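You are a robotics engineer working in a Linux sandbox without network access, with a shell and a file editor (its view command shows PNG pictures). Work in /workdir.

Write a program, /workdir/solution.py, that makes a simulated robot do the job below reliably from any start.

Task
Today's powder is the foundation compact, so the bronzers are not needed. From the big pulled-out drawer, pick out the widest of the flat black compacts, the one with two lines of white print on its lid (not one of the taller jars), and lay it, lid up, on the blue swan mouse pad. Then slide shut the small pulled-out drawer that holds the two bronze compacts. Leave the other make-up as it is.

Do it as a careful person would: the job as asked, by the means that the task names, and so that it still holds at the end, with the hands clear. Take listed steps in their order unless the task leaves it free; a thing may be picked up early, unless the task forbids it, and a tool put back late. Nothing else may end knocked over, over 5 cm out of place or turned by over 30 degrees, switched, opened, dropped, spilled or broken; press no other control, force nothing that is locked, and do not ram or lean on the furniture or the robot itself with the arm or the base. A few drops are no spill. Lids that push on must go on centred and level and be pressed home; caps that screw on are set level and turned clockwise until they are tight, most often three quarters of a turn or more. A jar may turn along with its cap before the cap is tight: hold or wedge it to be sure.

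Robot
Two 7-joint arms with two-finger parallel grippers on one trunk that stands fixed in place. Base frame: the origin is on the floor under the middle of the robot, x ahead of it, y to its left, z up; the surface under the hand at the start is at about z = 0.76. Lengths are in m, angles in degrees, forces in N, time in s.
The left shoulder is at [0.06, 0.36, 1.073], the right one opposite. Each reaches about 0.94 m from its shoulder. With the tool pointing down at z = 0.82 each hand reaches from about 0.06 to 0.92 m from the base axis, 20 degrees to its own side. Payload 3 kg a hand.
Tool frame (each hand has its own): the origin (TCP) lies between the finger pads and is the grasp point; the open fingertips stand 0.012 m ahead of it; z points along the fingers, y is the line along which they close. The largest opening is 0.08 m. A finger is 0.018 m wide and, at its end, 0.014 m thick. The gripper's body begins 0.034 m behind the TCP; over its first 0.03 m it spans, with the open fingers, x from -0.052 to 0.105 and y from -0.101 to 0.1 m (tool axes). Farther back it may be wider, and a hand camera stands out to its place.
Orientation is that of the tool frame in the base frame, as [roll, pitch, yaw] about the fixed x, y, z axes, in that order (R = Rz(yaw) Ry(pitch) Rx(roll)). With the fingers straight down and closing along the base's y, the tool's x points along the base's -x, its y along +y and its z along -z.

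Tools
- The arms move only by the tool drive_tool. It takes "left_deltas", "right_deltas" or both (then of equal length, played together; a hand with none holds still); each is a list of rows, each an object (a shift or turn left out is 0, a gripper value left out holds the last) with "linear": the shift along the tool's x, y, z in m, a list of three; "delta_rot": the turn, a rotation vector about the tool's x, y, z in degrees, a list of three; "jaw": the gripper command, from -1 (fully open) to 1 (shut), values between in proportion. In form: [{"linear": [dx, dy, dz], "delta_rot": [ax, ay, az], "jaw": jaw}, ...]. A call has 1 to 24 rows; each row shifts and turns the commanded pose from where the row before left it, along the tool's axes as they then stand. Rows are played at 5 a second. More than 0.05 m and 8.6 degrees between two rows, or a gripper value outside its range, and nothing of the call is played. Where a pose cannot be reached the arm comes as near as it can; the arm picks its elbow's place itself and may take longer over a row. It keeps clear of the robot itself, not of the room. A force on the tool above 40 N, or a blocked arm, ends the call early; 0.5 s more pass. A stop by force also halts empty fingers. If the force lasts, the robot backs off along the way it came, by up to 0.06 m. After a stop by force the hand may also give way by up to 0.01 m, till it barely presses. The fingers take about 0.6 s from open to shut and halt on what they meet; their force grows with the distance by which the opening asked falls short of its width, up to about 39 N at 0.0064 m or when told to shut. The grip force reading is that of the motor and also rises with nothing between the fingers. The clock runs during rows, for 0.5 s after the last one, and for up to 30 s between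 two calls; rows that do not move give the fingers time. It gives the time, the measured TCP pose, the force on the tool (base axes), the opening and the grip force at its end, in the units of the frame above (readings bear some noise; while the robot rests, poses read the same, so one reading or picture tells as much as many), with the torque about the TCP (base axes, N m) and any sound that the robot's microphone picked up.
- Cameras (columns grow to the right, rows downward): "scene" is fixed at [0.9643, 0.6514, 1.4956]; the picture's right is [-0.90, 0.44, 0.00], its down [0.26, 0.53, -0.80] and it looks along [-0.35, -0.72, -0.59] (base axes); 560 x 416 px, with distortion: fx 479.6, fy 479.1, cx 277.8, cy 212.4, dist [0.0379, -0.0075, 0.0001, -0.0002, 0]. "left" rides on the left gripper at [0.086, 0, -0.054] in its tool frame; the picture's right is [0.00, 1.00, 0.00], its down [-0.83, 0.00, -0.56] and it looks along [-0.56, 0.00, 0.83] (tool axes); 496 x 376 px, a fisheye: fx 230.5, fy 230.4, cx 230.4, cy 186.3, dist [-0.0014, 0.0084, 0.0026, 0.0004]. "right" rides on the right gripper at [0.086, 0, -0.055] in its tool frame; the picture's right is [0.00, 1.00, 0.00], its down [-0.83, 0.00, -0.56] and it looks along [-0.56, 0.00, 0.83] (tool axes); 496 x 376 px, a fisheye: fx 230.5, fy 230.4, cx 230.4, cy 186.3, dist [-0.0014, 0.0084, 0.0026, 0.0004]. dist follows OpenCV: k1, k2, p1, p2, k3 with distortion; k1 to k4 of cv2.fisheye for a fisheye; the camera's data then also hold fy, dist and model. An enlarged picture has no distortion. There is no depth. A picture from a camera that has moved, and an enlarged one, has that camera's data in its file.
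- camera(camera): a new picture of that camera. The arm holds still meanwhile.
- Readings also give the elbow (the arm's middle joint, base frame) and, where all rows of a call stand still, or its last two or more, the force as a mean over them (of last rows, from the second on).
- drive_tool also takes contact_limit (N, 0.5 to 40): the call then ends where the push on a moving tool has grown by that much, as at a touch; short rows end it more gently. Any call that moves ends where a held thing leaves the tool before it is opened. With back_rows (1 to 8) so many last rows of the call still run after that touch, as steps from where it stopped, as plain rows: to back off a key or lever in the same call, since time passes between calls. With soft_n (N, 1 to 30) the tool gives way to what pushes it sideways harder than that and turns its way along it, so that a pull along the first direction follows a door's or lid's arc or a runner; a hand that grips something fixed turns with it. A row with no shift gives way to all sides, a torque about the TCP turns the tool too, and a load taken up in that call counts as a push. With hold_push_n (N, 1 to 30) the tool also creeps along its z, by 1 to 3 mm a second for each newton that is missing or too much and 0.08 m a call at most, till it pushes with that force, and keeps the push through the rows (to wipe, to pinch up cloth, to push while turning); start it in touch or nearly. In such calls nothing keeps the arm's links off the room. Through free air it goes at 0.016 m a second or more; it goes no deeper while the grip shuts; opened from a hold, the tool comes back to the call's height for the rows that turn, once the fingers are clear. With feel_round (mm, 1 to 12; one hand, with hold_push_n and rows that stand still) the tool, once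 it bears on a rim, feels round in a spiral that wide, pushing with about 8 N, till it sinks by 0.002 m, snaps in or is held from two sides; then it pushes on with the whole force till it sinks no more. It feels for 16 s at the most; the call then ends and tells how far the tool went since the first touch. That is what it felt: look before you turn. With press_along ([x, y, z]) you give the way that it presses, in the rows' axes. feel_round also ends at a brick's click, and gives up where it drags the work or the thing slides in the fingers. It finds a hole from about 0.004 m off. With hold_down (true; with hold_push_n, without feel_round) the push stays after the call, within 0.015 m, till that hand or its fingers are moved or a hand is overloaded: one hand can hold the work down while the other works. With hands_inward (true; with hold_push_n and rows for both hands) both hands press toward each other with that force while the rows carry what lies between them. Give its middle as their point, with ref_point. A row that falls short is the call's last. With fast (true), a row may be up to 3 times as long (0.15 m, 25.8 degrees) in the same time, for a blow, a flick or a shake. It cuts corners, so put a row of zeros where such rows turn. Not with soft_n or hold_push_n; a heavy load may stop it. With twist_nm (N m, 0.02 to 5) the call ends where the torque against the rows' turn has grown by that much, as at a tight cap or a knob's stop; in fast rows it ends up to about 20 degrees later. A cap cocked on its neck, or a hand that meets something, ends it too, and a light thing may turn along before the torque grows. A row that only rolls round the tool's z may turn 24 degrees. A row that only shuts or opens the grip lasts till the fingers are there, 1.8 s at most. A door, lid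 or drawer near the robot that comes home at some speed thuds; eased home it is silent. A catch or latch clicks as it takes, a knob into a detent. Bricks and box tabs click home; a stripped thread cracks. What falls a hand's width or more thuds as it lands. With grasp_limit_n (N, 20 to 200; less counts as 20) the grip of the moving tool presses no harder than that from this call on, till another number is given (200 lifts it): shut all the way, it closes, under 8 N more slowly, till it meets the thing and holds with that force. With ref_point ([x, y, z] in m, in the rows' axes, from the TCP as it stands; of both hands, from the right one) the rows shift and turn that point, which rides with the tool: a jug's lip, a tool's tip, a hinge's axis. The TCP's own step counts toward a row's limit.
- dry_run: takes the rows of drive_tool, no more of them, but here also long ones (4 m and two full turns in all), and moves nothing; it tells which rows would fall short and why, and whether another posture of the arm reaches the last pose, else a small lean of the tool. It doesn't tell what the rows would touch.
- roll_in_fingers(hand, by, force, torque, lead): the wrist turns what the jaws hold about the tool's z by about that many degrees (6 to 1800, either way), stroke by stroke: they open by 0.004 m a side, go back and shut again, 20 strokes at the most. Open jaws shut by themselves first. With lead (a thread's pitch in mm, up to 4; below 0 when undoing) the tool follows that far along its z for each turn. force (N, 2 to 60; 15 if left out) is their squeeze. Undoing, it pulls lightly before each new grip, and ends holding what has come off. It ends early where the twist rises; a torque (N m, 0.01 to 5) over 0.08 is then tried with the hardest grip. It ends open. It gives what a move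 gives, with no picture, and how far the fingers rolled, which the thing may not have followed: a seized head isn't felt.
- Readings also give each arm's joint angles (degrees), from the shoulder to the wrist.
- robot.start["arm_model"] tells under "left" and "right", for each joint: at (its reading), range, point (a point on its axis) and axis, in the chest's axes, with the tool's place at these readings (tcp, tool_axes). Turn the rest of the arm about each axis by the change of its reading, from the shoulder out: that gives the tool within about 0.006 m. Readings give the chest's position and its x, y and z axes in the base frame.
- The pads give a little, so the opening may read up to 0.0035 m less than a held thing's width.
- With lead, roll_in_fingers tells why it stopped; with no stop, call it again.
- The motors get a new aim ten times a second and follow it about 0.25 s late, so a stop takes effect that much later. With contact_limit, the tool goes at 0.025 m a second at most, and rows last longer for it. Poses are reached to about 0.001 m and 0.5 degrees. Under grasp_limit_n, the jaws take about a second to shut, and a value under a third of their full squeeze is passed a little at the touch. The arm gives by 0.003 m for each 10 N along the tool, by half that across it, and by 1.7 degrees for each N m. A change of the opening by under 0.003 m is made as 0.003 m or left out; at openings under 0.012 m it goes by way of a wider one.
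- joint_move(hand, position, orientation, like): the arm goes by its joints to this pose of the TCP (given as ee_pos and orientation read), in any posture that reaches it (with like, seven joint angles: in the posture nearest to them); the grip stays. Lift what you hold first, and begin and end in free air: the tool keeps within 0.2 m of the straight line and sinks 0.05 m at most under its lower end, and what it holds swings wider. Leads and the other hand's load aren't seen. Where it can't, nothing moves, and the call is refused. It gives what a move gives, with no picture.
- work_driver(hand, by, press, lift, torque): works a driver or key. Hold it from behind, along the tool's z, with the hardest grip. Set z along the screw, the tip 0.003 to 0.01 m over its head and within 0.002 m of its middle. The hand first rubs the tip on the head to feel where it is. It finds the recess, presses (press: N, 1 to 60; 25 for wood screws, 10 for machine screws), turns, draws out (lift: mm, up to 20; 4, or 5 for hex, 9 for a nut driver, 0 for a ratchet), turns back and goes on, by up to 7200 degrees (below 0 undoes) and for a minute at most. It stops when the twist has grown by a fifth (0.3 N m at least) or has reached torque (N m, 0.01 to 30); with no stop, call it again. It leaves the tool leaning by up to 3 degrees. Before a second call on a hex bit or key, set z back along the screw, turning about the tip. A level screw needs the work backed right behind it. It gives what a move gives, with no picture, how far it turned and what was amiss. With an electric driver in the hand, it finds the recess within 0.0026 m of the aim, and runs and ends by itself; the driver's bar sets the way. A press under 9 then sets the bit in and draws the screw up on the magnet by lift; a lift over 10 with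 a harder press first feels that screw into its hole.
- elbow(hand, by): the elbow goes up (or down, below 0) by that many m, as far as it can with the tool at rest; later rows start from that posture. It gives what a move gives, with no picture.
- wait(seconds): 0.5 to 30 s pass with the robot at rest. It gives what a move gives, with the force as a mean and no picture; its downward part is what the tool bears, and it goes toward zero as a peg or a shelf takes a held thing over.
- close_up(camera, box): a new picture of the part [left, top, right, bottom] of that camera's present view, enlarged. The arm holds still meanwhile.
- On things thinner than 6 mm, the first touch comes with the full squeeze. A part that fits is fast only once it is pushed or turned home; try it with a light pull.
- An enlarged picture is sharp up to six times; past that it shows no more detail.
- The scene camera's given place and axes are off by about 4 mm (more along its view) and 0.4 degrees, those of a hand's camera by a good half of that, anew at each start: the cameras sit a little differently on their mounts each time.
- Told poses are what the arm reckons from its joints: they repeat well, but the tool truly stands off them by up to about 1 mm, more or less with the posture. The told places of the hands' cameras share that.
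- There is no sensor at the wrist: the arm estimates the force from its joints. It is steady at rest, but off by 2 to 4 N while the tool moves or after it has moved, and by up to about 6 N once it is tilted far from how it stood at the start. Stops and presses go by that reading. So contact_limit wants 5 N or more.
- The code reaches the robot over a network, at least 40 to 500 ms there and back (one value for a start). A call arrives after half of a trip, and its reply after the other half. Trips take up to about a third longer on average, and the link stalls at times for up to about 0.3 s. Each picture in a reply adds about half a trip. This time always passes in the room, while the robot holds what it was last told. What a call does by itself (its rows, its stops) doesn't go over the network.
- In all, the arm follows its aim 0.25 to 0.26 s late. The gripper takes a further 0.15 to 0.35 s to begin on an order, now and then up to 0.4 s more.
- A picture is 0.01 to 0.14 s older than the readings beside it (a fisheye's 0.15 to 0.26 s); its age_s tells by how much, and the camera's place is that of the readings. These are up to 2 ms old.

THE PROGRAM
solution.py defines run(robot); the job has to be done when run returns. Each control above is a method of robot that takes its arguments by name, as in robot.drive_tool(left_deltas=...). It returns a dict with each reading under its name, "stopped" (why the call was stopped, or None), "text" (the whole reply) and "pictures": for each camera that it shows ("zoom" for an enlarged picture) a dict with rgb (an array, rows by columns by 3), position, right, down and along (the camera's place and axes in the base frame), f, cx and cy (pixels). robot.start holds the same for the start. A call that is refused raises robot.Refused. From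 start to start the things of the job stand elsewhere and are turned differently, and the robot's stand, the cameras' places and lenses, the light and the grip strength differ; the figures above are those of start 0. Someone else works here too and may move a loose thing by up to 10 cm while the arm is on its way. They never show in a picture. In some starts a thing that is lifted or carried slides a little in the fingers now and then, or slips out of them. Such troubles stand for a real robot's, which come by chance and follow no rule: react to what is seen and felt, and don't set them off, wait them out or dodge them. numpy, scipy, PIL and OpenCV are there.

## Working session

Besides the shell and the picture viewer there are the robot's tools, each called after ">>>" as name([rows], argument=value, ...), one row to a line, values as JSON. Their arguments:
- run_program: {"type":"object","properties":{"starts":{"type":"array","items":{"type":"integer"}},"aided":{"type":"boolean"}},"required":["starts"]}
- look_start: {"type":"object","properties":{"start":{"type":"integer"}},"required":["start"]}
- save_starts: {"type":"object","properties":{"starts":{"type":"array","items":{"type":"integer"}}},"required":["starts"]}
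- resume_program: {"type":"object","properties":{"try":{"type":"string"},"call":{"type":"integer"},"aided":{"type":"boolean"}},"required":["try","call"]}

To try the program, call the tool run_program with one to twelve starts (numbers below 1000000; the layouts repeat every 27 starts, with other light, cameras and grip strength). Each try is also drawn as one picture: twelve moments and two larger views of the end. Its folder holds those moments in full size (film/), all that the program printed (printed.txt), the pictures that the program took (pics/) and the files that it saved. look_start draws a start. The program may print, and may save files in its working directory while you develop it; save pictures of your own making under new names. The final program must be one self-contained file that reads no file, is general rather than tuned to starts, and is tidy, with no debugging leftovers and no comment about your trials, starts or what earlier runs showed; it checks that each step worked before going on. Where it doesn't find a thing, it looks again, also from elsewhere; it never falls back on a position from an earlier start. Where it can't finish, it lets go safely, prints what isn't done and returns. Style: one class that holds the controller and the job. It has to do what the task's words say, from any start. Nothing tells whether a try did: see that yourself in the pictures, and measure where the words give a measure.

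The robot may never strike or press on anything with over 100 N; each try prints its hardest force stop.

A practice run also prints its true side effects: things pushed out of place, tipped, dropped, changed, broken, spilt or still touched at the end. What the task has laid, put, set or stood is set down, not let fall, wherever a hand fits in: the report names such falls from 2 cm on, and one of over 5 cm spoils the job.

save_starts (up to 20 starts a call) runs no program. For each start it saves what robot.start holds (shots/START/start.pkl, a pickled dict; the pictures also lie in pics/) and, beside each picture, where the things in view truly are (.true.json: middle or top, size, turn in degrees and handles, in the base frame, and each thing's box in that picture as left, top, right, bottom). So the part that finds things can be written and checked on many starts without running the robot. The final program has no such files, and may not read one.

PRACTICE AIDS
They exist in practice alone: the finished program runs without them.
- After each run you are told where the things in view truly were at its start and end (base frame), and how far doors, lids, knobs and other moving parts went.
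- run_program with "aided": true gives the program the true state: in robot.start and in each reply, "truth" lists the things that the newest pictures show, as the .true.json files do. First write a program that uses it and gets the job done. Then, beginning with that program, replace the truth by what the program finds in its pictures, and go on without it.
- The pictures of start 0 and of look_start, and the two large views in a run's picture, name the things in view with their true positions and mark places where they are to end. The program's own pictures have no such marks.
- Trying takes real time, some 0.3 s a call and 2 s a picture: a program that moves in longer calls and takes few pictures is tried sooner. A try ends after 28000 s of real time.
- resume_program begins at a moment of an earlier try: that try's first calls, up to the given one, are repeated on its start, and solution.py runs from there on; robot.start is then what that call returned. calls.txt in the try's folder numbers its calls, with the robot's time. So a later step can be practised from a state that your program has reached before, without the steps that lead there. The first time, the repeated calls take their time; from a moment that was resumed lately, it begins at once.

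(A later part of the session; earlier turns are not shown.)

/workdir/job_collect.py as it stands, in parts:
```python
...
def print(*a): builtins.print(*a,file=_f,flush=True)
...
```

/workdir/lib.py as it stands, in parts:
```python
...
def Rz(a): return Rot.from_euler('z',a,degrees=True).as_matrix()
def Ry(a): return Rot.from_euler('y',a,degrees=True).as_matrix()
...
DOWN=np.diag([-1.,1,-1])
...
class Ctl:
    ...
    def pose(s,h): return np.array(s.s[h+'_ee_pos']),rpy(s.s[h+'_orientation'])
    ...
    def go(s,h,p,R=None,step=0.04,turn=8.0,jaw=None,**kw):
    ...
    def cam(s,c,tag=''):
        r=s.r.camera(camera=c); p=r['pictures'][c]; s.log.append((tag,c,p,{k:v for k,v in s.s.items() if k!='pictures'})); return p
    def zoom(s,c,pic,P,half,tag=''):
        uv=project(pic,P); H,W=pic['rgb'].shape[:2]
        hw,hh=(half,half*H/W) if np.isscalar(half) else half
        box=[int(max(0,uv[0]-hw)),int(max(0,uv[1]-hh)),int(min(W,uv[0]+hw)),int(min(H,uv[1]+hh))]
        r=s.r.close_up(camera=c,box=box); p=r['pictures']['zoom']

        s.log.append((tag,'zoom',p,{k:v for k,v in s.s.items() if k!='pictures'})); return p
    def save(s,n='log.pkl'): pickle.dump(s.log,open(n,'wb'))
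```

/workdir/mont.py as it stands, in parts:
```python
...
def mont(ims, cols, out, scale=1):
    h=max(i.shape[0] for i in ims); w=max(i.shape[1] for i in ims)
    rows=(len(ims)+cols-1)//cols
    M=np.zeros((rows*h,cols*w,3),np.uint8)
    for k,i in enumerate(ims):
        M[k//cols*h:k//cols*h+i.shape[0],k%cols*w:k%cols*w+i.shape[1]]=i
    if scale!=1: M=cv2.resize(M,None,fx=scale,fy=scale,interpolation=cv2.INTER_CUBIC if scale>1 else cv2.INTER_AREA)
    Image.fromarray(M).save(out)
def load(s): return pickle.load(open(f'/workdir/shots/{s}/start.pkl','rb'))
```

```bash
cd /workdir; cat > job.py <<'E'
SH={'left':np.array([0.06,0.36,1.073]),'right':np.array([0.06,-0.36,1.073])}
def run(robot):
    c=Ctl(robot); T={}
    import builtins
    global print
    f=open('trace.txt','w'); print=lambda *a: builtins.print(*a,file=f,flush=True)
    for t in robot.start['truth']: T[t['name']]=t
    C=np.array(T['large black compact']['centre']); off=np.array([0.086,0,-0.054])
    c.go('right',[0.42,-0.50,1.2],DOWN,jaw=1); p=c.cam('right','SR'); c.zoom('right',p,c.pose('right')[0],(42,42),'calR')
    c.go('left',[0.45,0.15,1.2],DOWN,jaw=1); p=c.cam('left','S'); c.zoom('left',p,c.pose('left')[0],(42,42),'calL')
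    c.go('left',[0.55,0.15,1.15],Rz(-90)@DOWN,jaw=-1)
    R=Rz(-180)@Ry(17)@DOWN
    for k,dy in enumerate((-0.03,0.06)):
        c.go('left',C+[0,dy,0.31]-R@off,R); p=c.cam('left','T%d'%k); c.zoom('left',p,C,(125,118),'T%dz'%k)
    G=np.array([C[0],C[1],0.787])
    c.go('left',G+[-0.06,0.03,0.17],Rz(-100)@DOWN)
    Rg=Rz(-48)@Ry(-11 if C[0]>0.8 else 0)@DOWN
    c.go('left',G+[0.005,-0.005,0.075],Rg); p=c.cam('left','C'); c.zoom('left',p,C,(90,90),'Cz')
    c.go('left',G+[-0.1,0.05,0.2],Rg); c.go('left',[0.4,0.45,1.15],DOWN)
    K=np.array(T['upper narrow unit middle drawer']['handles'][0])
    for k,dy in enumerate((-0.06,0.06)):
        c.go('right',[K[0]-0.13,K[1]+dy,1.14],Ry(-18)@DOWN,jaw=-1); p=c.cam('right','H%d'%k); c.zoom('right',p,K+[0.07,0,0],(85,85),'H%dz'%k)
    c.log.append(('T',None,T,None)); c.save()
E
cat lib.py job.py > solution.py
```

```text
(no output)
```

>>> run_program(starts=[10,13,3,5], aided=true)

```text
start 10: the program ran to its end; ended at 35 s after 25 calls; force stops 0; side effects: none; picture: runs/011_start10/film.png
truly, at the start (base frame, m): large black compact middle [0.718, 0.225, 0.778], turned -88.0 degrees; swan mouse pad top [0.34, 0.055, 0.764], turned -173.0 degrees; upper narrow unit middle drawer middle [0.852, -0.006, 1.008], slid to 0.15 (shut 0.0, open 0.176); sunny bronzer compact lid middle [0.828, 0.023, 1.011], turned to -0.0 degrees (shut 0.0, open 115.0); sunny bronzer compact middle [0.828, 0.023, 1.001], turned -78.0 degrees
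truly, at the end (base frame, m): large black compact middle [0.718, 0.225, 0.778], turned -88.0 degrees; swan mouse pad top [0.34, 0.055, 0.764], turned -173.0 degrees; upper narrow unit middle drawer middle [0.852, -0.006, 1.008], slid to 0.15 (shut 0.0, open 0.176); sunny bronzer compact lid middle [0.828, 0.023, 1.011], turned to -0.0 degrees (shut 0.0, open 115.0); sunny bronzer compact middle [0.828, 0.023, 1.001], turned -78.0 degrees; amber bronzer compact lid middle [0.888, -0.036, 1.011], turned to -0.0 degrees (shut 0.0, open 115.0); amber bronzer compact middle [0.888, -0.036, 1.001], turned -78.0 degrees; lipstick middle [0.95, 0.042, 1.058], turned -95.0 degrees; lipstick middle [0.954, 0.009, 1.058], turned -101.0 degrees; lipstick middle [0.947, -0.047, 1.058], turned -75.0 degrees; perfume roller cap middle [0.937, 0.143, 1.009], turned 87.0 degrees; perfume roller cap middle [0.931, 0.168, 1.009], turned 96.0 degrees; lilac compact lid middle [0.624, 0.149, 0.788], turned to -0.0 degrees (shut 0.0, open 115.0); lipstick cap middle [0.967, 0.041, 1.058], turned -95.0 degrees; lilac compact middle [0.624, 0.149, 0.778], turned -50.0 degrees; lipstick cap middle [0.971, 0.005, 1.058], turned -101.0 degrees
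truly, parts that move: upper narrow unit middle drawer slides from 0 (shut) to 176 (open) mm: 150 at the start, 150 to 150 on the way, 150 at the end; sunny bronzer compact lid turns from 0 (shut) to 115 (open) degrees: -0 at the start, -0 to -0 on the way, -0 at the end; lilac compact lid turns from 0 (shut) to 115 (open) degrees: -0 at the start, -0 to -0 on the way, -0 at the end; little peach compact lid turns from 0 (shut) to 115 (open) degrees: -0 at the start, -0 to -0 on the way, -0 at the end; large black compact lid turns from 0 (shut) to 115 (open) degrees: -0 at the start, -0 to -0 on the way, -0 at the end; amber bronzer compact lid turns from 0 (shut) to 115 (open) degrees: -0 at the start, -0 to -0 on the way, -0 at the end; large unit bottom drawer slides from 0 (shut) to 306 (open) mm: 301 at the start, 301 to 301 on the way, 301 at the end; small black compact lid turns from 0 (shut) to 115 (open) degrees: -0 at the start, -0 to -0 on the way, -0 at the end

start 13: the program ran to its end; ended at 30 s after 25 calls; force stops 0; side effects: none; picture: runs/011_start13/film.png
truly, at the start (base frame, m): large black compact middle [0.818, 0.025, 0.778], turned -88.0 degrees; swan mouse pad top [0.408, -0.077, 0.764], turned -176.0 degrees; upper narrow unit middle drawer middle [0.952, -0.206, 1.008], slid to 0.15 (shut 0.0, open 0.176)
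truly, at the end (base frame, m): large black compact middle [0.818, 0.025, 0.778], turned -88.0 degrees; swan mouse pad top [0.408, -0.077, 0.764], turned -176.0 degrees; upper narrow unit middle drawer middle [0.952, -0.206, 1.008], slid to 0.15 (shut 0.0, open 0.176); sunny bronzer compact lid middle [0.928, -0.177, 1.011], turned to -0.0 degrees (shut 0.0, open 115.0); sunny bronzer compact middle [0.928, -0.177, 1.001], turned -78.0 degrees; amber bronzer compact lid middle [0.988, -0.235, 1.011], turned to -0.0 degrees (shut 0.0, open 115.0); amber bronzer compact middle [0.988, -0.235, 1.001], turned -78.0 degrees; lipstick middle [1.05, -0.158, 1.058], turned -95.0 degrees; lipstick middle [1.054, -0.191, 1.058], turned -101.0 degrees; lipstick middle [1.047, -0.247, 1.058], turned -75.0 degrees; perfume roller cap middle [1.037, -0.057, 1.009], turned 87.0 degrees; perfume roller cap middle [1.031, -0.032, 1.009], turned 96.0 degrees; lilac compact lid middle [0.724, -0.051, 0.788], turned to -0.0 degrees (shut 0.0, open 115.0); lipstick cap middle [1.067, -0.159, 1.058], turned -95.0 degrees; lilac compact middle [0.724, -0.051, 0.778], turned -50.0 degrees; lipstick cap middle [1.071, -0.195, 1.058], turned -101.0 degrees
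truly, parts that move: upper narrow unit middle drawer slides from 0 (shut) to 176 (open) mm: 150 at the start, 150 to 150 on the way, 150 at the end; little peach compact lid turns from 0 (shut) to 115 (open) degrees: -0 at the start, -0 to -0 on the way, -0 at the end; lilac compact lid turns from 0 (shut) to 115 (open) degrees: -0 at the start, -0 to -0 on the way, -0 at the end; large black compact lid turns from 0 (shut) to 115 (open) degrees: -0 at the start, -0 to -0 on the way, -0 at the end; sunny bronzer compact lid turns from 0 (shut) to 115 (open) degrees: -0 at the start, -0 to -0 on the way, -0 at the end; large unit bottom drawer slides from 0 (shut) to 306 (open) mm: 301 at the start, 301 to 301 on the way, 301 at the end; small black compact lid turns from 0 (shut) to 115 (open) degrees: -0 at the start, -0 to -0 on the way, -0 at the end; grey compact lid turns from 0 (shut) to 115 (open) degrees: -0 at the start, -0 to -0 on the way, -0 at the end

start 3: the program ran to its end; ended at 28 s after 25 calls; force stops 0; side effects: none; picture: runs/011_start3/film.png
truly, at the start (base frame, m): large black compact middle [0.768, 0.025, 0.778], turned -88.0 degrees; swan mouse pad top [0.42, -0.12, 0.764], turned -75.0 degrees; upper narrow unit middle drawer middle [0.902, -0.206, 1.008], slid to 0.15 (shut 0.0, open 0.176)
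truly, at the end (base frame, m): large black compact middle [0.768, 0.025, 0.778], turned -88.0 degrees; swan mouse pad top [0.42, -0.12, 0.764], turned -75.0 degrees; upper narrow unit middle drawer middle [0.902, -0.206, 1.008], slid to 0.15 (shut 0.0, open 0.176); sunny bronzer compact lid middle [0.878, -0.177, 1.011], turned to -0.0 degrees (shut 0.0, open 115.0); sunny bronzer compact middle [0.878, -0.177, 1.001], turned -78.0 degrees; amber bronzer compact lid middle [0.938, -0.235, 1.011], turned to -0.0 degrees (shut 0.0, open 115.0); amber bronzer compact middle [0.938, -0.235, 1.001], turned -78.0 degrees; lipstick middle [1.0, -0.158, 1.058], turned -95.0 degrees; lipstick middle [1.004, -0.191, 1.058], turned -101.0 degrees; lipstick middle [0.997, -0.247, 1.058], turned -75.0 degrees; perfume roller cap middle [0.987, -0.057, 1.009], turned 87.0 degrees; perfume roller cap middle [0.981, -0.032, 1.009], turned 96.0 degrees; lilac compact lid middle [0.674, -0.051, 0.788], turned to -0.0 degrees (shut 0.0, open 115.0); lipstick cap middle [1.017, -0.159, 1.058], turned -95.0 degrees; lilac compact middle [0.674, -0.051, 0.778], turned -50.0 degrees; lipstick cap middle [1.021, -0.195, 1.058], turned -101.0 degrees
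truly, parts that move: upper narrow unit middle drawer slides from 0 (shut) to 176 (open) mm: 150 at the start, 150 to 150 on the way, 150 at the end; little peach compact lid turns from 0 (shut) to 115 (open) degrees: -0 at the start, -0 to -0 on the way, -0 at the end; lilac compact lid turns from 0 (shut) to 115 (open) degrees: -0 at the start, -0 to -0 on the way, -0 at the end; large black compact lid turns from 0 (shut) to 115 (open) degrees: -0 at the start, -0 to -0 on the way, -0 at the end; grey compact lid turns from 0 (shut) to 115 (open) degrees: -0 at the start, -0 to -0 on the way, -0 at the end; sunny bronzer compact lid turns from 0 (shut) to 115 (open) degrees: -0 at the start, -0 to -0 on the way, -0 at the end; large unit bottom drawer slides from 0 (shut) to 306 (open) mm: 301 at the start, 301 to 301 on the way, 301 at the end; small black compact lid turns from 0 (shut) to 115 (open) degrees: -0 at the start, -0 to -0 on the way, -0 at the end

start 5: the program ran to its end; ended at 25 s after 25 calls; force stops 0; side effects: none; picture: runs/011_start5/film.png
truly, at the start (base frame, m): large black compact middle [0.718, 0.075, 0.778], turned -88.0 degrees; swan mouse pad top [0.311, -0.157, 0.764], turned 106.0 degrees; upper narrow unit middle drawer middle [0.852, -0.156, 1.008], slid to 0.15 (shut 0.0, open 0.176); sunny bronzer compact lid middle [0.828, -0.127, 1.011], turned to -0.0 degrees (shut 0.0, open 115.0)
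truly, at the end (base frame, m): large black compact middle [0.718, 0.075, 0.778], turned -88.0 degrees; swan mouse pad top [0.311, -0.157, 0.764], turned 106.0 degrees; upper narrow unit middle drawer middle [0.852, -0.156, 1.008], slid to 0.15 (shut 0.0, open 0.176); sunny bronzer compact lid middle [0.828, -0.127, 1.011], turned to -0.0 degrees (shut 0.0, open 115.0); sunny bronzer compact middle [0.828, -0.127, 1.001], turned -78.0 degrees; amber bronzer compact lid middle [0.888, -0.186, 1.011], turned to -0.0 degrees (shut 0.0, open 115.0); amber bronzer compact middle [0.888, -0.186, 1.001], turned -78.0 degrees; lipstick middle [0.95, -0.108, 1.058], turned -95.0 degrees; lipstick middle [0.954, -0.141, 1.058], turned -101.0 degrees; lipstick middle [0.947, -0.197, 1.058], turned -75.0 degrees; perfume roller cap middle [0.937, -0.007, 1.009], turned 87.0 degrees; perfume roller cap middle [0.931, 0.018, 1.009], turned 96.0 degrees; lilac compact lid middle [0.624, -0.001, 0.788], turned to -0.0 degrees (shut 0.0, open 115.0); lipstick cap middle [0.967, -0.109, 1.058], turned -95.0 degrees; lilac compact middle [0.624, -0.001, 0.778], turned -50.0 degrees; lipstick cap middle [0.971, -0.145, 1.058], turned -101.0 degrees
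truly, parts that move: upper narrow unit middle drawer slides from 0 (shut) to 176 (open) mm: 150 at the start, 150 to 150 on the way, 150 at the end; sunny bronzer compact lid turns from 0 (shut) to 115 (open) degrees: -0 at the start, -0 to -0 on the way, -0 at the end; little peach compact lid turns from 0 (shut) to 115 (open) degrees: -0 at the start, -0 to -0 on the way, -0 at the end; lilac compact lid turns from 0 (shut) to 115 (open) degrees: -0 at the start, -0 to -0 on the way, -0 at the end; large black compact lid turns from 0 (shut) to 115 (open) degrees: -0 at the start, -0 to -0 on the way, -0 at the end; grey compact lid turns from 0 (shut) to 115 (open) degrees: -0 at the start, -0 to -0 on the way, -0 at the end; large unit bottom drawer slides from 0 (shut) to 306 (open) mm: 301 at the start, 301 to 301 on the way, 301 at the end; small black compact lid turns from 0 (shut) to 115 (open) degrees: -0 at the start, -0 to -0 on the way, -0 at the end
```

```bash
cd /workdir && ls && cat lib.py && cat mont.py && cat job.py && ls runs
```

```text
job.py
job_collect.py
lib.py
mont.py
pics
runs
shots
solution.py
start0
v
import numpy as np, pickle, cv2
from scipy.spatial.transform import Rotation as Rot
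def rpy(o): return Rot.from_euler('xyz',o,degrees=True).as_matrix()
def Rz(a): return Rot.from_euler('z',a,degrees=True).as_matrix()
def Ry(a): return Rot.from_euler('y',a,degrees=True).as_matrix()
def Rx(a): return Rot.from_euler('x',a,degrees=True).as_matrix()
DOWN=np.diag([-1.,1,-1])
def project(pic,P):
    P=np.asarray(P,float); d=P-np.asarray(pic['position'])
    x=d@np.asarray(pic['right']); y=d@np.asarray(pic['down']); z=d@np.asarray(pic['along'])
    m=pic.get('model'); k=pic.get('dist')
    if m=='fisheye':
        r=np.hypot(x,y)+1e-12; t=np.arctan2(r,z); t2=t*t
        s=t*(1+t2*(k[0]+t2*(k[1]+t2*(k[2]+t2*k[3]))))/r
        u,v=x*s,y*s
    else:
        z=np.maximum(z,1e-6); u,v=x/z,y/z
        if k is not None:
            r2=u*u+v*v; s=1+r2*(k[0]+r2*(k[1]+r2*k[4]))
            u,v=u*s+2*k[2]*u*v+k[3]*(r2+2*u*u), v*s+k[2]*(r2+2*v*v)+2*k[3]*u*v
    return np.stack([pic['cx']+pic['f']*u,pic['cy']+pic.get('fy',pic['f'])*v],-1)
def ray(pic,uv):
    uv=np.asarray(uv,float)
    u=(uv[...,0]-pic['cx'])/pic['f']; v=(uv[...,1]-pic['cy'])/pic.get('fy',pic['f'])
    m=pic.get('model'); k=pic.get('dist')
    if m=='fisheye':
        rd=np.hypot(u,v)+1e-12; t=rd.copy()
        for _ in range(8):
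            t2=t*t; t=rd/(1+t2*(k[0]+t2*(k[1]+t2*(k[2]+t2*k[3]))))
        c=np.stack([np.sin(t)*u/rd,np.sin(t)*v/rd,np.cos(t)],-1)
    else:
        x,y=u,v
        if k is not None:
            for _ in range(8):
                r2=x*x+y*y; s=1+r2*(k[0]+r2*(k[1]+r2*k[4])); x,y=u/s,v/s
        c=np.stack([x,y,np.ones_like(x)],-1)
    d=c@np.array([pic['right'],pic['down'],pic['along']])
    return d/np.linalg.norm(d,axis=-1,keepdims=True)
def onplane(pic,uv,z):
    d=ray(pic,uv); p=np.asarray(pic['position'])
    return p+d*((z-p[2])/d[...,2])[...,None]
def tri(obs):
    A=np.zeros((3,3)); b=np.zeros(3)
    for pic,uv in obs:
        d=ray(pic,uv); M=np.eye(3)-np.outer(d,d); A+=M; b+=M@np.asarray(pic['position'])
    return np.linalg.solve(A,b)
def ortho(pic,c,z,half,res):
    # rows: +x down ; cols: +y right (like the hand camera)
    hx,hy=(half,half) if np.isscalar(half) else half
    xs=c[0]+np.arange(-hx,hx+1e-9,res); ys=c[1]+np.arange(-hy,hy+1e-9,res)
    X,Y=np.meshgrid(xs,ys,indexing='ij')
    uv=project(pic,np.stack([X,Y,np.full_like(X,z)],-1)).astype(np.float32)
    return cv2.remap(pic['rgb'],uv[...,0],uv[...,1],cv2.INTER_CUBIC)
class Ctl:
    def __init__(s,robot):
        s.r=robot; s.s=robot.start; s.log=[]
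    def pose(s,h): return np.array(s.s[h+'_ee_pos']),rpy(s.s[h+'_orientation'])
    def rows(s,h,p,R=None,step=0.04,turn=8.0):
        p0,R0=s.pose(h); R=R0 if R is None else R; p=np.asarray(p,float)
        rv=Rot.from_matrix(R0.T@R).as_rotvec(degrees=True)
        n=int(max(1,np.ceil(np.linalg.norm(p-p0)/step),np.ceil(np.linalg.norm(rv)/turn)))
        out=[]; Rc=R0; dR=Rot.from_rotvec(rv/n,degrees=True).as_matrix()
        for i in range(n):
            out.append({'linear':(Rc.T@(p-p0)/n).tolist(),'delta_rot':(rv/n).tolist()}); Rc=Rc@dR
        return out
    def go(s,h,p,R=None,step=0.04,turn=8.0,jaw=None,**kw):
        rows=s.rows(h,p,R,step,turn)
        if jaw is not None:
            for r in rows: r['jaw']=jaw
        while rows:
            s.s=s.r.drive_tool(**{h+'_deltas':rows[:24]},**kw); rows=rows[24:]
            if s.s['stopped']: print('STOP',s.s['stopped']); break
        print('go',h,np.round(p,4),'->',s.s[h+'_ee_pos'],s.s[h+'_orientation'],s.s[h+'_wrist_force'],s.s[h+'_joint angles'],s.s['time'])
        return s.s
    def cam(s,c,tag=''):
        r=s.r.camera(camera=c); p=r['pictures'][c]; s.log.append((tag,c,p,{k:v for k,v in s.s.items() if k!='pictures'})); return p
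    def zoom(s,c,pic,P,half,tag=''):
        uv=project(pic,P); H,W=pic['rgb'].shape[:2]
        hw,hh=(half,half*H/W) if np.isscalar(half) else half
        box=[int(max(0,uv[0]-hw)),int(max(0,uv[1]-hh)),int(min(W,uv[0]+hw)),int(min(H,uv[1]+hh))]
        r=s.r.close_up(camera=c,box=box); p=r['pictures']['zoom']

        s.log.append((tag,'zoom',p,{k:v for k,v in s.s.items() if k!='pictures'})); return p
    def save(s,n='log.pkl'): pickle.dump(s.log,open(n,'wb'))
import sys, pickle, numpy as np, cv2
from PIL import Image
def mont(ims, cols, out, scale=1):
    h=max(i.shape[0] for i in ims); w=max(i.shape[1] for i in ims)
    rows=(len(ims)+cols-1)//cols
    M=np.zeros((rows*h,cols*w,3),np.uint8)
    for k,i in enumerate(ims):
        M[k//cols*h:k//cols*h+i.shape[0],k%cols*w:k%cols*w+i.shape[1]]=i
    if scale!=1: M=cv2.resize(M,None,fx=scale,fy=scale,interpolation=cv2.INTER_CUBIC if scale>1 else cv2.INTER_AREA)
    Image.fromarray(M).save(out)
def load(s): return pickle.load(open(f'/workdir/shots/{s}/start.pkl','rb'))
SH={'left':np.array([0.06,0.36,1.073]),'right':np.array([0.06,-0.36,1.073])}
def run(robot):
    c=Ctl(robot); T={}
    import builtins
    global print
    f=open('trace.txt','w'); print=lambda *a: builtins.print(*a,file=f,flush=True)
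    for t in robot.start['truth']: T[t['name']]=t
    C=np.array(T['large black compact']['centre']); off=np.array([0.086,0,-0.054])
    c.go('right',[0.42,-0.50,1.2],DOWN,jaw=1); p=c.cam('right','SR'); c.zoom('right',p,c.pose('right')[0],(42,42),'calR')
    c.go('left',[0.45,0.15,1.2],DOWN,jaw=1); p=c.cam('left','S'); c.zoom('left',p,c.pose('left')[0],(42,42),'calL')
    c.go('left',[0.55,0.15,1.15],Rz(-90)@DOWN,jaw=-1)
    R=Rz(-180)@Ry(17)@DOWN
    for k,dy in enumerate((-0.03,0.06)):
        c.go('left',C+[0,dy,0.31]-R@off,R); p=c.cam('left','T%d'%k); c.zoom('left',p,C,(125,118),'T%dz'%k)
    G=np.array([C[0],C[1],0.787])
    c.go('left',G+[-0.06,0.03,0.17],Rz(-100)@DOWN)
    Rg=Rz(-48)@Ry(-11 if C[0]>0.8 else 0)@DOWN
    c.go('left',G+[0.005,-0.005,0.075],Rg); p=c.cam('left','C'); c.zoom('left',p,C,(90,90),'Cz')
    c.go('left',G+[-0.1,0.05,0.2],Rg); c.go('left',[0.4,0.45,1.15],DOWN)
    K=np.array(T['upper narrow unit middle drawer']['handles'][0])
    for k,dy in enumerate((-0.06,0.06)):
        c.go('right',[K[0]-0.13,K[1]+dy,1.14],Ry(-18)@DOWN,jaw=-1); p=c.cam('right','H%d'%k); c.zoom('right',p,K+[0.07,0,0],(85,85),'H%dz'%k)
    c.log.append(('T',None,T,None)); c.save()
003_start4
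004_start0
005_start0
006_start0
006_start13
007_start1
007_start10
007_start2
007_start3
007_start4
007_start5
007_start6
007_start7
007_start8
007_start9
008_start4
009_start1
009_start19
009_start2
009_start3
009_start5
009_start6
009_start7
009_start8
010_start8
011_start10
011_start13
011_start3
011_start5
```

```bash
cd /workdir && cat job_collect.py && nproc && python3 -c "import cv2,scipy,numpy;print(cv2.__version__,scipy.__version__,numpy.__version__)"
```

```text
import builtins
_f=open('trace.txt','w')
def print(*a): builtins.print(*a,file=_f,flush=True)
SH={'left':np.array([0.06,0.36,1.073]),'right':np.array([0.06,-0.36,1.073])}
def stretch(h,p,R):
    z=R[:,2]; d=np.asarray(p)-0.207*z-SH[h]; a=d@z
    return np.hypot(np.linalg.norm(d-a*z)-0.088,a)
def run(robot):
    c=Ctl(robot); T={}
    def upd(r,tag):
        for t in r.get('truth') or []:
            o=T.get(t['name'])
            if o and t['name'] in ('large black compact','swan mouse pad'):
                a,b=[np.array(q.get('centre',q.get('top'))) for q in (o,t)]
                if np.linalg.norm(a-b)>0.01 and (t['name'][0]=='s' or not held[0]): builtins.print('MOVED',t['name'],tag,a,b,c.s['time'],c.s['left_ee_pos'])
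            T[t['name']]=t
        g=lambda n:(T[n].get('centre',T[n].get('top')),T[n].get('yaw'),T[n].get('tilt')) if n in T else None
        print('   truth',tag,g('large black compact'),g('swan mouse pad'),r.get('left_opening'))
    held=[False]
    upd(robot.start,'start')
    comp=lambda:np.array(T['large black compact']['centre'])
    pad=lambda:np.array(T['swan mouse pad'].get('top',T['swan mouse pad'].get('centre')))
    def shot(h,tag,P=None,half=None):
        r=robot.camera(camera=h); upd(r,tag); p=r['pictures'][h]
        c.log.append((tag,h,p,dict({k:v for k,v in c.s.items() if k!='pictures'},T=dict(T))))
        if P is not None: c.zoom(h,p,P,(half,half),tag+'z')
        return p
    c.go('right',[0.42,-0.50,1.2],DOWN,jaw=1); p=shot('right','SR'); c.zoom('right',p,c.pose('right')[0],(42,42),'calR')
    c.go('left',[0.45,0.15,1.2],DOWN,jaw=1); p=shot('left','S'); c.zoom('left',p,c.pose('left')[0],(42,42),'calL')
    C=comp()
    c.go('left',[C[0]-0.13,C[1]-0.03,1.03],DOWN,jaw=-1); shot('left','A1',C+[0.01,0,0],110)
    C=comp()
    c.go('left',[C[0]-0.05,C[1]+0.07,1.03],DOWN); shot('left','A2',C+[0.01,0,0],115)
    for it in range(3):
        C=comp()
        G=np.array([C[0],C[1],0.787])
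        for tilt in np.arange(0,25,0.5):
            Rg=Rz(-48)@Ry(-tilt)@DOWN
            if stretch('left',G,Rg)<0.713: break
        c.go('left',G+[0.01,-0.01,0.12],Rg); shot('left','B',C,65)
        if np.linalg.norm(comp()-C)>0.002: continue
        c.go('left',G+[0.015,-0.015,0.06],Rg); shot('left','C',C,90)
        if np.linalg.norm(comp()-C)>0.002: continue
        r=c.go('left',G+[0,0,0.024],Rg,step=0.015); upd(r,'pre')
        if np.linalg.norm(comp()-C)>0.002: c.go('left',G+[0,0,0.1],Rg); continue
        break
    r=c.go('left',G,Rg,step=0.004,contact_limit=6)
    upd(r,'down')
    if r['stopped']: builtins.print('descent stopped',r['left_ee_pos'],r['left_wrist_force']); c.save(); return
    r=c.s=robot.drive_tool(left_deltas=[{'jaw':1}]); print('grip',r['left_opening'],r['left_grip_force'],r['left_wrist_force'],r['left_ee_pos'])
    upd(r,'grip'); held[0]=True
    def chk(r,tag):
        upd(r,tag)
        if r['stopped'] or r['left_opening']<0.07:
            builtins.print('LOST',tag,r['stopped'],r['left_opening'],r['left_ee_pos'],[l for l in r['text'].split('\n') if 'ound' in l]); robot.wait(seconds=1); shot('left','lost'); shot('scene','losts'); c.save(); return True
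    r=c.go('left',G+[0,0,0.09],Rg,step=0.015)
    if chk(r,'lift'): return
    shot('left','E')
    for it in range(3):
        P0=pad(); P=pad(); P[2]=0.779
        d=P-SH['left']; yaw=np.degrees(np.arctan2(d[1],d[0])); n=np.hypot(d[0],d[1])
        if n>0.785: P[:2]-=d[:2]/n*min(n-0.785,0.05)
        Rp=Rz(yaw+48)@Rg
        if P[1]<-0.1 and c.pose('right')[0][1]>-0.6: c.go('right',[0.35,-0.75,1.25],DOWN)
        r=c.go('left',[P[0],P[1],G[2]+0.09],Rp,step=0.025)
        if chk(r,'carry'): return
        shot('left','F')
        if np.linalg.norm(pad()-P0)<0.01: break
    r=c.go('left',P+[0,0,0.02],Rp,step=0.02)
    if chk(r,'low'): return
    shot('left','F2')
    r=c.go('left',P-[0,0,0.01],Rp,step=0.002,contact_limit=5); upd(r,'set'); held[0]=False
    r=c.s=robot.drive_tool(left_deltas=[{'jaw':-1}])
    c.go('left',P+[0,0,0.03],Rp,step=0.01)
    c.go('left',P+[0,0,0.2],Rp); shot('left','G')
    c.go('left',[0.4,0.45,1.15],DOWN)
    D=T['upper narrow unit middle drawer']; K=np.array(D['handles'][0])
    c.go('right',[K[0]-0.17,K[1]-0.07,1.16],Ry(-15)@DOWN,jaw=-1); shot('right','H1',K+[0.07,0,0],80)
    c.go('right',[K[0]-0.17,K[1]+0.05,1.16],Ry(-15)@DOWN); shot('right','H2',K+[0.07,0,0],80)
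    c.go('right',[K[0]-0.10,K[1],1.11],Ry(-20)@DOWN); shot('right','H3',K+[0.04,0,0],90)
    c.save()
2
4.12.0 1.16.1 2.3.5
```

```bash
cd /workdir && for s in 10 13 3 5; do cat runs/011_start$s/trace.txt | cut -c1-200; echo; done; cat > /tmp/a.py <<'E'
import sys; sys.path.insert(0,'/workdir')
from lib import *; from mont import *
ims=[]
for s in (10,13):
    L=pickle.load(open(f'runs/011_start{s}/log.pkl','rb')); D={t:p for t,c,p,st in L}
    ims+=[D[k]['rgb'] for k in ('T0z','T1z','Cz')]
mont(ims,3,'v/t11.png')
E
python3 /tmp/a.py
```

```text
go right [ 0.42 -0.5   1.2 ] -> [0.42, -0.4997, 1.2003] [179.6, 0.0, -179.8] [-0.3, -0.6, -0.3] [6.5, -34.1, -21.3, 130.0, -11.5, 82.5, -10.1] 2.7
go left [0.45 0.15 1.2 ] -> [0.4499, 0.1492, 1.1999] [-180.0, -0.2, -179.8] [-0.1, 0.8, 0.1] [8.5, -22.2, 16.5, 121.7, 6.3, 79.9, 22.9] 5.6
go left [0.55 0.15 1.15] -> [0.5501, 0.1503, 1.1508] [179.8, 0.1, 89.5] [-0.5, -2.1, -0.6] [15.3, -5.2, 7.5, 112.8, 0.7, 72.2, -67.9] 9.8
go left [0.6515 0.195  1.0112] -> [0.6521, 0.1955, 1.0115] [-179.9, -16.9, 0.2] [-1.9, 2.0, -1.5] [10.5, 8.4, 5.7, 122.3, -10.2, 33.5, -156.1] 13.1
go left [0.6515 0.285  1.0112] -> [0.6514, 0.2842, 1.0115] [-180.0, -17.0, 0.0] [-0.9, 0.1, 1.1] [4.3, 5.3, 3.3, 126.7, -4.8, 31.1, -168.8] 15.5
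go left [0.658 0.255 0.957] -> [0.6574, 0.2555, 0.9562] [-179.8, -0.1, 80.2] [0.6, 0.0, -0.4] [11.0, 17.5, -1.2, 113.0, 0.3, 49.8, -90.1] 19.4
go left [0.723 0.22  0.862] -> [0.7238, 0.2194, 0.8634] [-180.0, 0.3, 132.1] [-0.2, 0.5, 0.5] [19.6, 37.2, -8.8, 96.9, 7.7, 46.2, -40.6] 21.7
go left [0.618 0.275 0.987] -> [0.618, 0.2759, 0.9856] [180.0, 0.0, 132.0] [0.3, -0.1, -1.3] [19.8, 8.5, -11.5, 121.2, 2.2, 50.5, -41.0] 24.4
go left [0.4  0.45 1.15] -> [0.4004, 0.4502, 1.1504] [179.8, 0.1, 180.0] [0.1, -0.5, -1.2] [4.4, -39.4, -15.3, 142.1, -10.1, 76.5, -5.1] 27.1
go right [ 0.608 -0.061  1.14 ] -> [0.6084, -0.0626, 1.1393] [-179.8, 17.8, 179.8] [0.0, -0.1, -1.2] [20.8, 2.9, 9.9, 109.4, -12.1, 53.0, 36.9] 31.3
go right [0.608 0.059 1.14 ] -> [0.6079, 0.0589, 1.1395] [-179.9, 18.3, -179.8] [0.6, 0.3, -2.1] [28.0, 15.8, 13.7, 92.3, -18.1, 59.5, 48.1] 34.0

go right [ 0.42 -0.5   1.2 ] -> [0.4191, -0.4998, 1.2006] [179.8, 0.1, -179.8] [0.1, -1.2, -0.2] [-5.3, -32.5, -12.5, 130.4, -6.5, 81.4, -15.1] 1.8
go left [0.45 0.15 1.2 ] -> [0.4493, 0.1497, 1.2] [-179.9, 0.1, -180.0] [0.0, -1.9, -0.5] [21.8, -21.5, 5.5, 122.1, 2.1, 79.2, 26.5] 3.6
go left [0.55 0.15 1.15] -> [0.551, 0.1502, 1.1498] [-179.9, 0.0, 89.8] [-0.7, -0.7, -0.6] [27.4, -4.9, -4.1, 112.6, -0.4, 72.4, -66.8] 7.1
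go left [ 0.7515 -0.005   1.0112] -> [0.752, -0.0043, 1.0111] [180.0, -17.1, 0.3] [1.6, -0.9, -1.1] [26.8, 38.2, 3.3, 76.1, -13.3, 51.5, -143.6] 10.3
go left [0.7515 0.085  1.0112] -> [0.7513, 0.0849, 1.0118] [-179.9, -16.9, -0.3] [0.0, -1.1, -1.1] [19.4, 30.0, 4.1, 89.6, -12.0, 45.3, -150.4] 12.0
go left [0.758 0.055 0.957] -> [0.7579, 0.0552, 0.9565] [179.9, 0.2, 80.4] [0.5, -0.8, -0.1] [26.1, 46.6, -4.0, 65.5, 3.3, 67.9, -77.5] 15.3
go left [0.823 0.02  0.862] -> [0.8229, 0.0201, 0.862] [179.8, 10.8, 132.0] [0.9, 0.2, -2.0] [26.5, 69.4, -7.8, 41.3, 13.3, 60.0, -29.4] 17.5
go left [0.718 0.075 0.987] -> [0.7187, 0.0749, 0.9873] [179.8, 11.0, 131.9] [0.7, -0.2, 0.0] [33.2, 29.8, -12.6, 92.6, 14.3, 49.0, -33.9] 19.7
go left [0.4  0.45 1.15] -> [0.4022, 0.4522, 1.1492] [-179.7, 0.0, 179.6] [1.5, -1.5, -1.2] [14.7, -41.2, -23.6, 141.5, -15.3, 77.7, -0.6] 23.8
go right [ 0.708 -0.261  1.14 ] -> [0.7087, -0.2631, 1.1389] [-180.0, 17.8, 180.0] [-0.6, -2.5, -1.6] [6.1, 7.4, 3.1, 104.5, -4.1, 50.6, 11.3] 27.2
go right [ 0.708 -0.141  1.14 ] -> [0.7072, -0.1405, 1.1405] [-180.0, 17.8, 180.0] [-0.2, -0.9, -1.3] [13.7, 12.8, 7.0, 96.7, -9.4, 54.2, 24.7] 29.2

go right [ 0.42 -0.5   1.2 ] -> [0.4201, -0.4998, 1.1995] [179.9, 0.1, -179.7] [0.8, 0.6, 0.2] [-10.1, -31.9, -8.7, 130.5, -4.5, 81.0, -17.1] 1.4
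go left [0.45 0.15 1.2 ] -> [0.4495, 0.1501, 1.1996] [179.8, -0.1, -180.0] [-0.1, -0.8, 0.9] [15.1, -21.7, 11.1, 122.0, 4.0, 79.5, 24.7] 3.6
go left [0.55 0.15 1.15] -> [0.5501, 0.1501, 1.1513] [-179.9, 0.2, 89.9] [0.9, 0.5, -0.5] [21.4, -5.1, 1.7, 112.6, 0.3, 72.5, -67.2] 7.2
go left [ 0.7015 -0.005   1.0112] -> [0.7022, -0.0054, 1.0111] [180.0, -17.3, -0.1] [-0.6, -0.5, 0.7] [22.5, 29.9, 10.4, 90.0, -19.3, 47.0, -137.6] 10.3
go left [0.7015 0.085  1.0112] -> [0.7006, 0.0849, 1.0111] [180.0, -17.1, 0.2] [0.8, -0.4, 0.3] [14.7, 22.2, 10.6, 102.4, -16.7, 41.3, -144.7] 12.1
go left [0.708 0.055 0.957] -> [0.7087, 0.0555, 0.9569] [180.0, 0.2, 80.0] [-0.4, -0.8, 0.3] [24.5, 36.2, 0.8, 83.0, -0.3, 60.8, -74.7] 15.6
go left [0.773 0.02  0.862] -> [0.7727, 0.02, 0.8628] [180.0, -0.4, 132.1] [0.5, 1.0, 0.9] [28.9, 62.4, -6.7, 51.2, 6.3, 67.0, -24.5] 17.7
go left [0.668 0.075 0.987] -> [0.6674, 0.0757, 0.9849] [179.9, 0.0, 132.2] [2.0, -0.1, -1.6] [33.9, 26.1, -10.2, 95.7, 5.2, 58.7, -25.9] 19.9
go left [0.4  0.45 1.15] -> [0.4011, 0.4505, 1.149] [-179.7, 0.0, 179.9] [0.8, 0.1, -0.5] [12.7, -40.9, -21.9, 141.8, -14.1, 77.4, -1.2] 23.2
go right [ 0.658 -0.261  1.14 ] -> [0.6576, -0.2613, 1.1409] [-179.9, 17.7, 179.7] [-0.4, 0.5, 1.2] [0.3, -1.3, 9.7, 115.0, -4.0, 48.9, 12.5] 25.6
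go right [ 0.658 -0.141  1.14 ] -> [0.6587, -0.1416, 1.1398] [179.9, 18.3, 179.8] [1.7, 0.2, 1.7] [6.6, 4.5, 15.2, 108.1, -10.1, 50.9, 27.0] 27.7

go right [ 0.42 -0.5   1.2 ] -> [0.4197, -0.5001, 1.2002] [179.9, 0.0, -179.7] [-1.2, 1.6, -0.2] [-7.4, -32.0, -10.8, 130.3, -5.7, 81.4, -16.0] 1.6
go left [0.45 0.15 1.2 ] -> [0.4501, 0.15, 1.2001] [180.0, -0.1, 180.0] [-1.1, -0.4, 0.8] [19.6, -21.3, 7.2, 121.8, 2.7, 79.5, 25.8] 3.2
go left [0.55 0.15 1.15] -> [0.5505, 0.1496, 1.1502] [179.9, -0.1, 89.7] [-0.3, -1.0, 1.5] [25.5, -5.1, -2.2, 112.8, -0.3, 72.3, -66.8] 6.3
go left [0.6515 0.045  1.0112] -> [0.6517, 0.0452, 1.011] [180.0, -17.0, 0.1] [-1.4, -0.1, 1.3] [24.7, 17.7, 4.8, 108.4, -15.1, 39.9, -140.3] 9.5
go left [0.6515 0.135  1.0112] -> [0.651, 0.1346, 1.0113] [179.8, -17.0, 0.1] [-0.2, 0.4, 0.5] [17.9, 11.3, 3.9, 118.1, -11.8, 35.3, -149.6] 10.8
go left [0.658 0.105 0.957] -> [0.6577, 0.1054, 0.9571] [180.0, -0.1, 80.5] [0.0, -1.2, 1.2] [27.4, 24.2, -4.8, 102.5, 2.3, 53.4, -77.9] 13.7
go left [0.723 0.07  0.862] -> [0.7232, 0.0697, 0.8619] [180.0, 0.0, 131.7] [-0.1, -0.3, 0.4] [32.1, 45.6, -10.9, 82.5, 9.7, 52.8, -29.8] 15.7
go left [0.618 0.125 0.987] -> [0.6173, 0.1252, 0.9862] [-180.0, 0.2, 132.2] [-0.7, -0.7, -0.7] [37.4, 15.2, -15.5, 112.3, 5.1, 53.0, -28.4] 17.4
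go left [0.4  0.45 1.15] -> [0.401, 0.4503, 1.151] [-179.9, 0.0, 179.6] [-0.3, -1.4, 1.1] [14.9, -41.6, -23.4, 141.6, -15.5, 78.0, -0.1] 20.2
go right [ 0.608 -0.211  1.14 ] -> [0.6084, -0.2123, 1.1407] [180.0, 17.9, 180.0] [0.6, 0.3, -0.1] [3.0, -8.0, 12.7, 122.4, -4.2, 48.2, 18.2] 23.4
go right [ 0.608 -0.091  1.14 ] -> [0.6082, -0.0904, 1.1397] [-179.9, 17.9, 180.0] [-0.2, -0.8, 0.0] [8.2, 0.3, 19.9, 112.7, -10.9, 51.6, 33.7] 25.1
```

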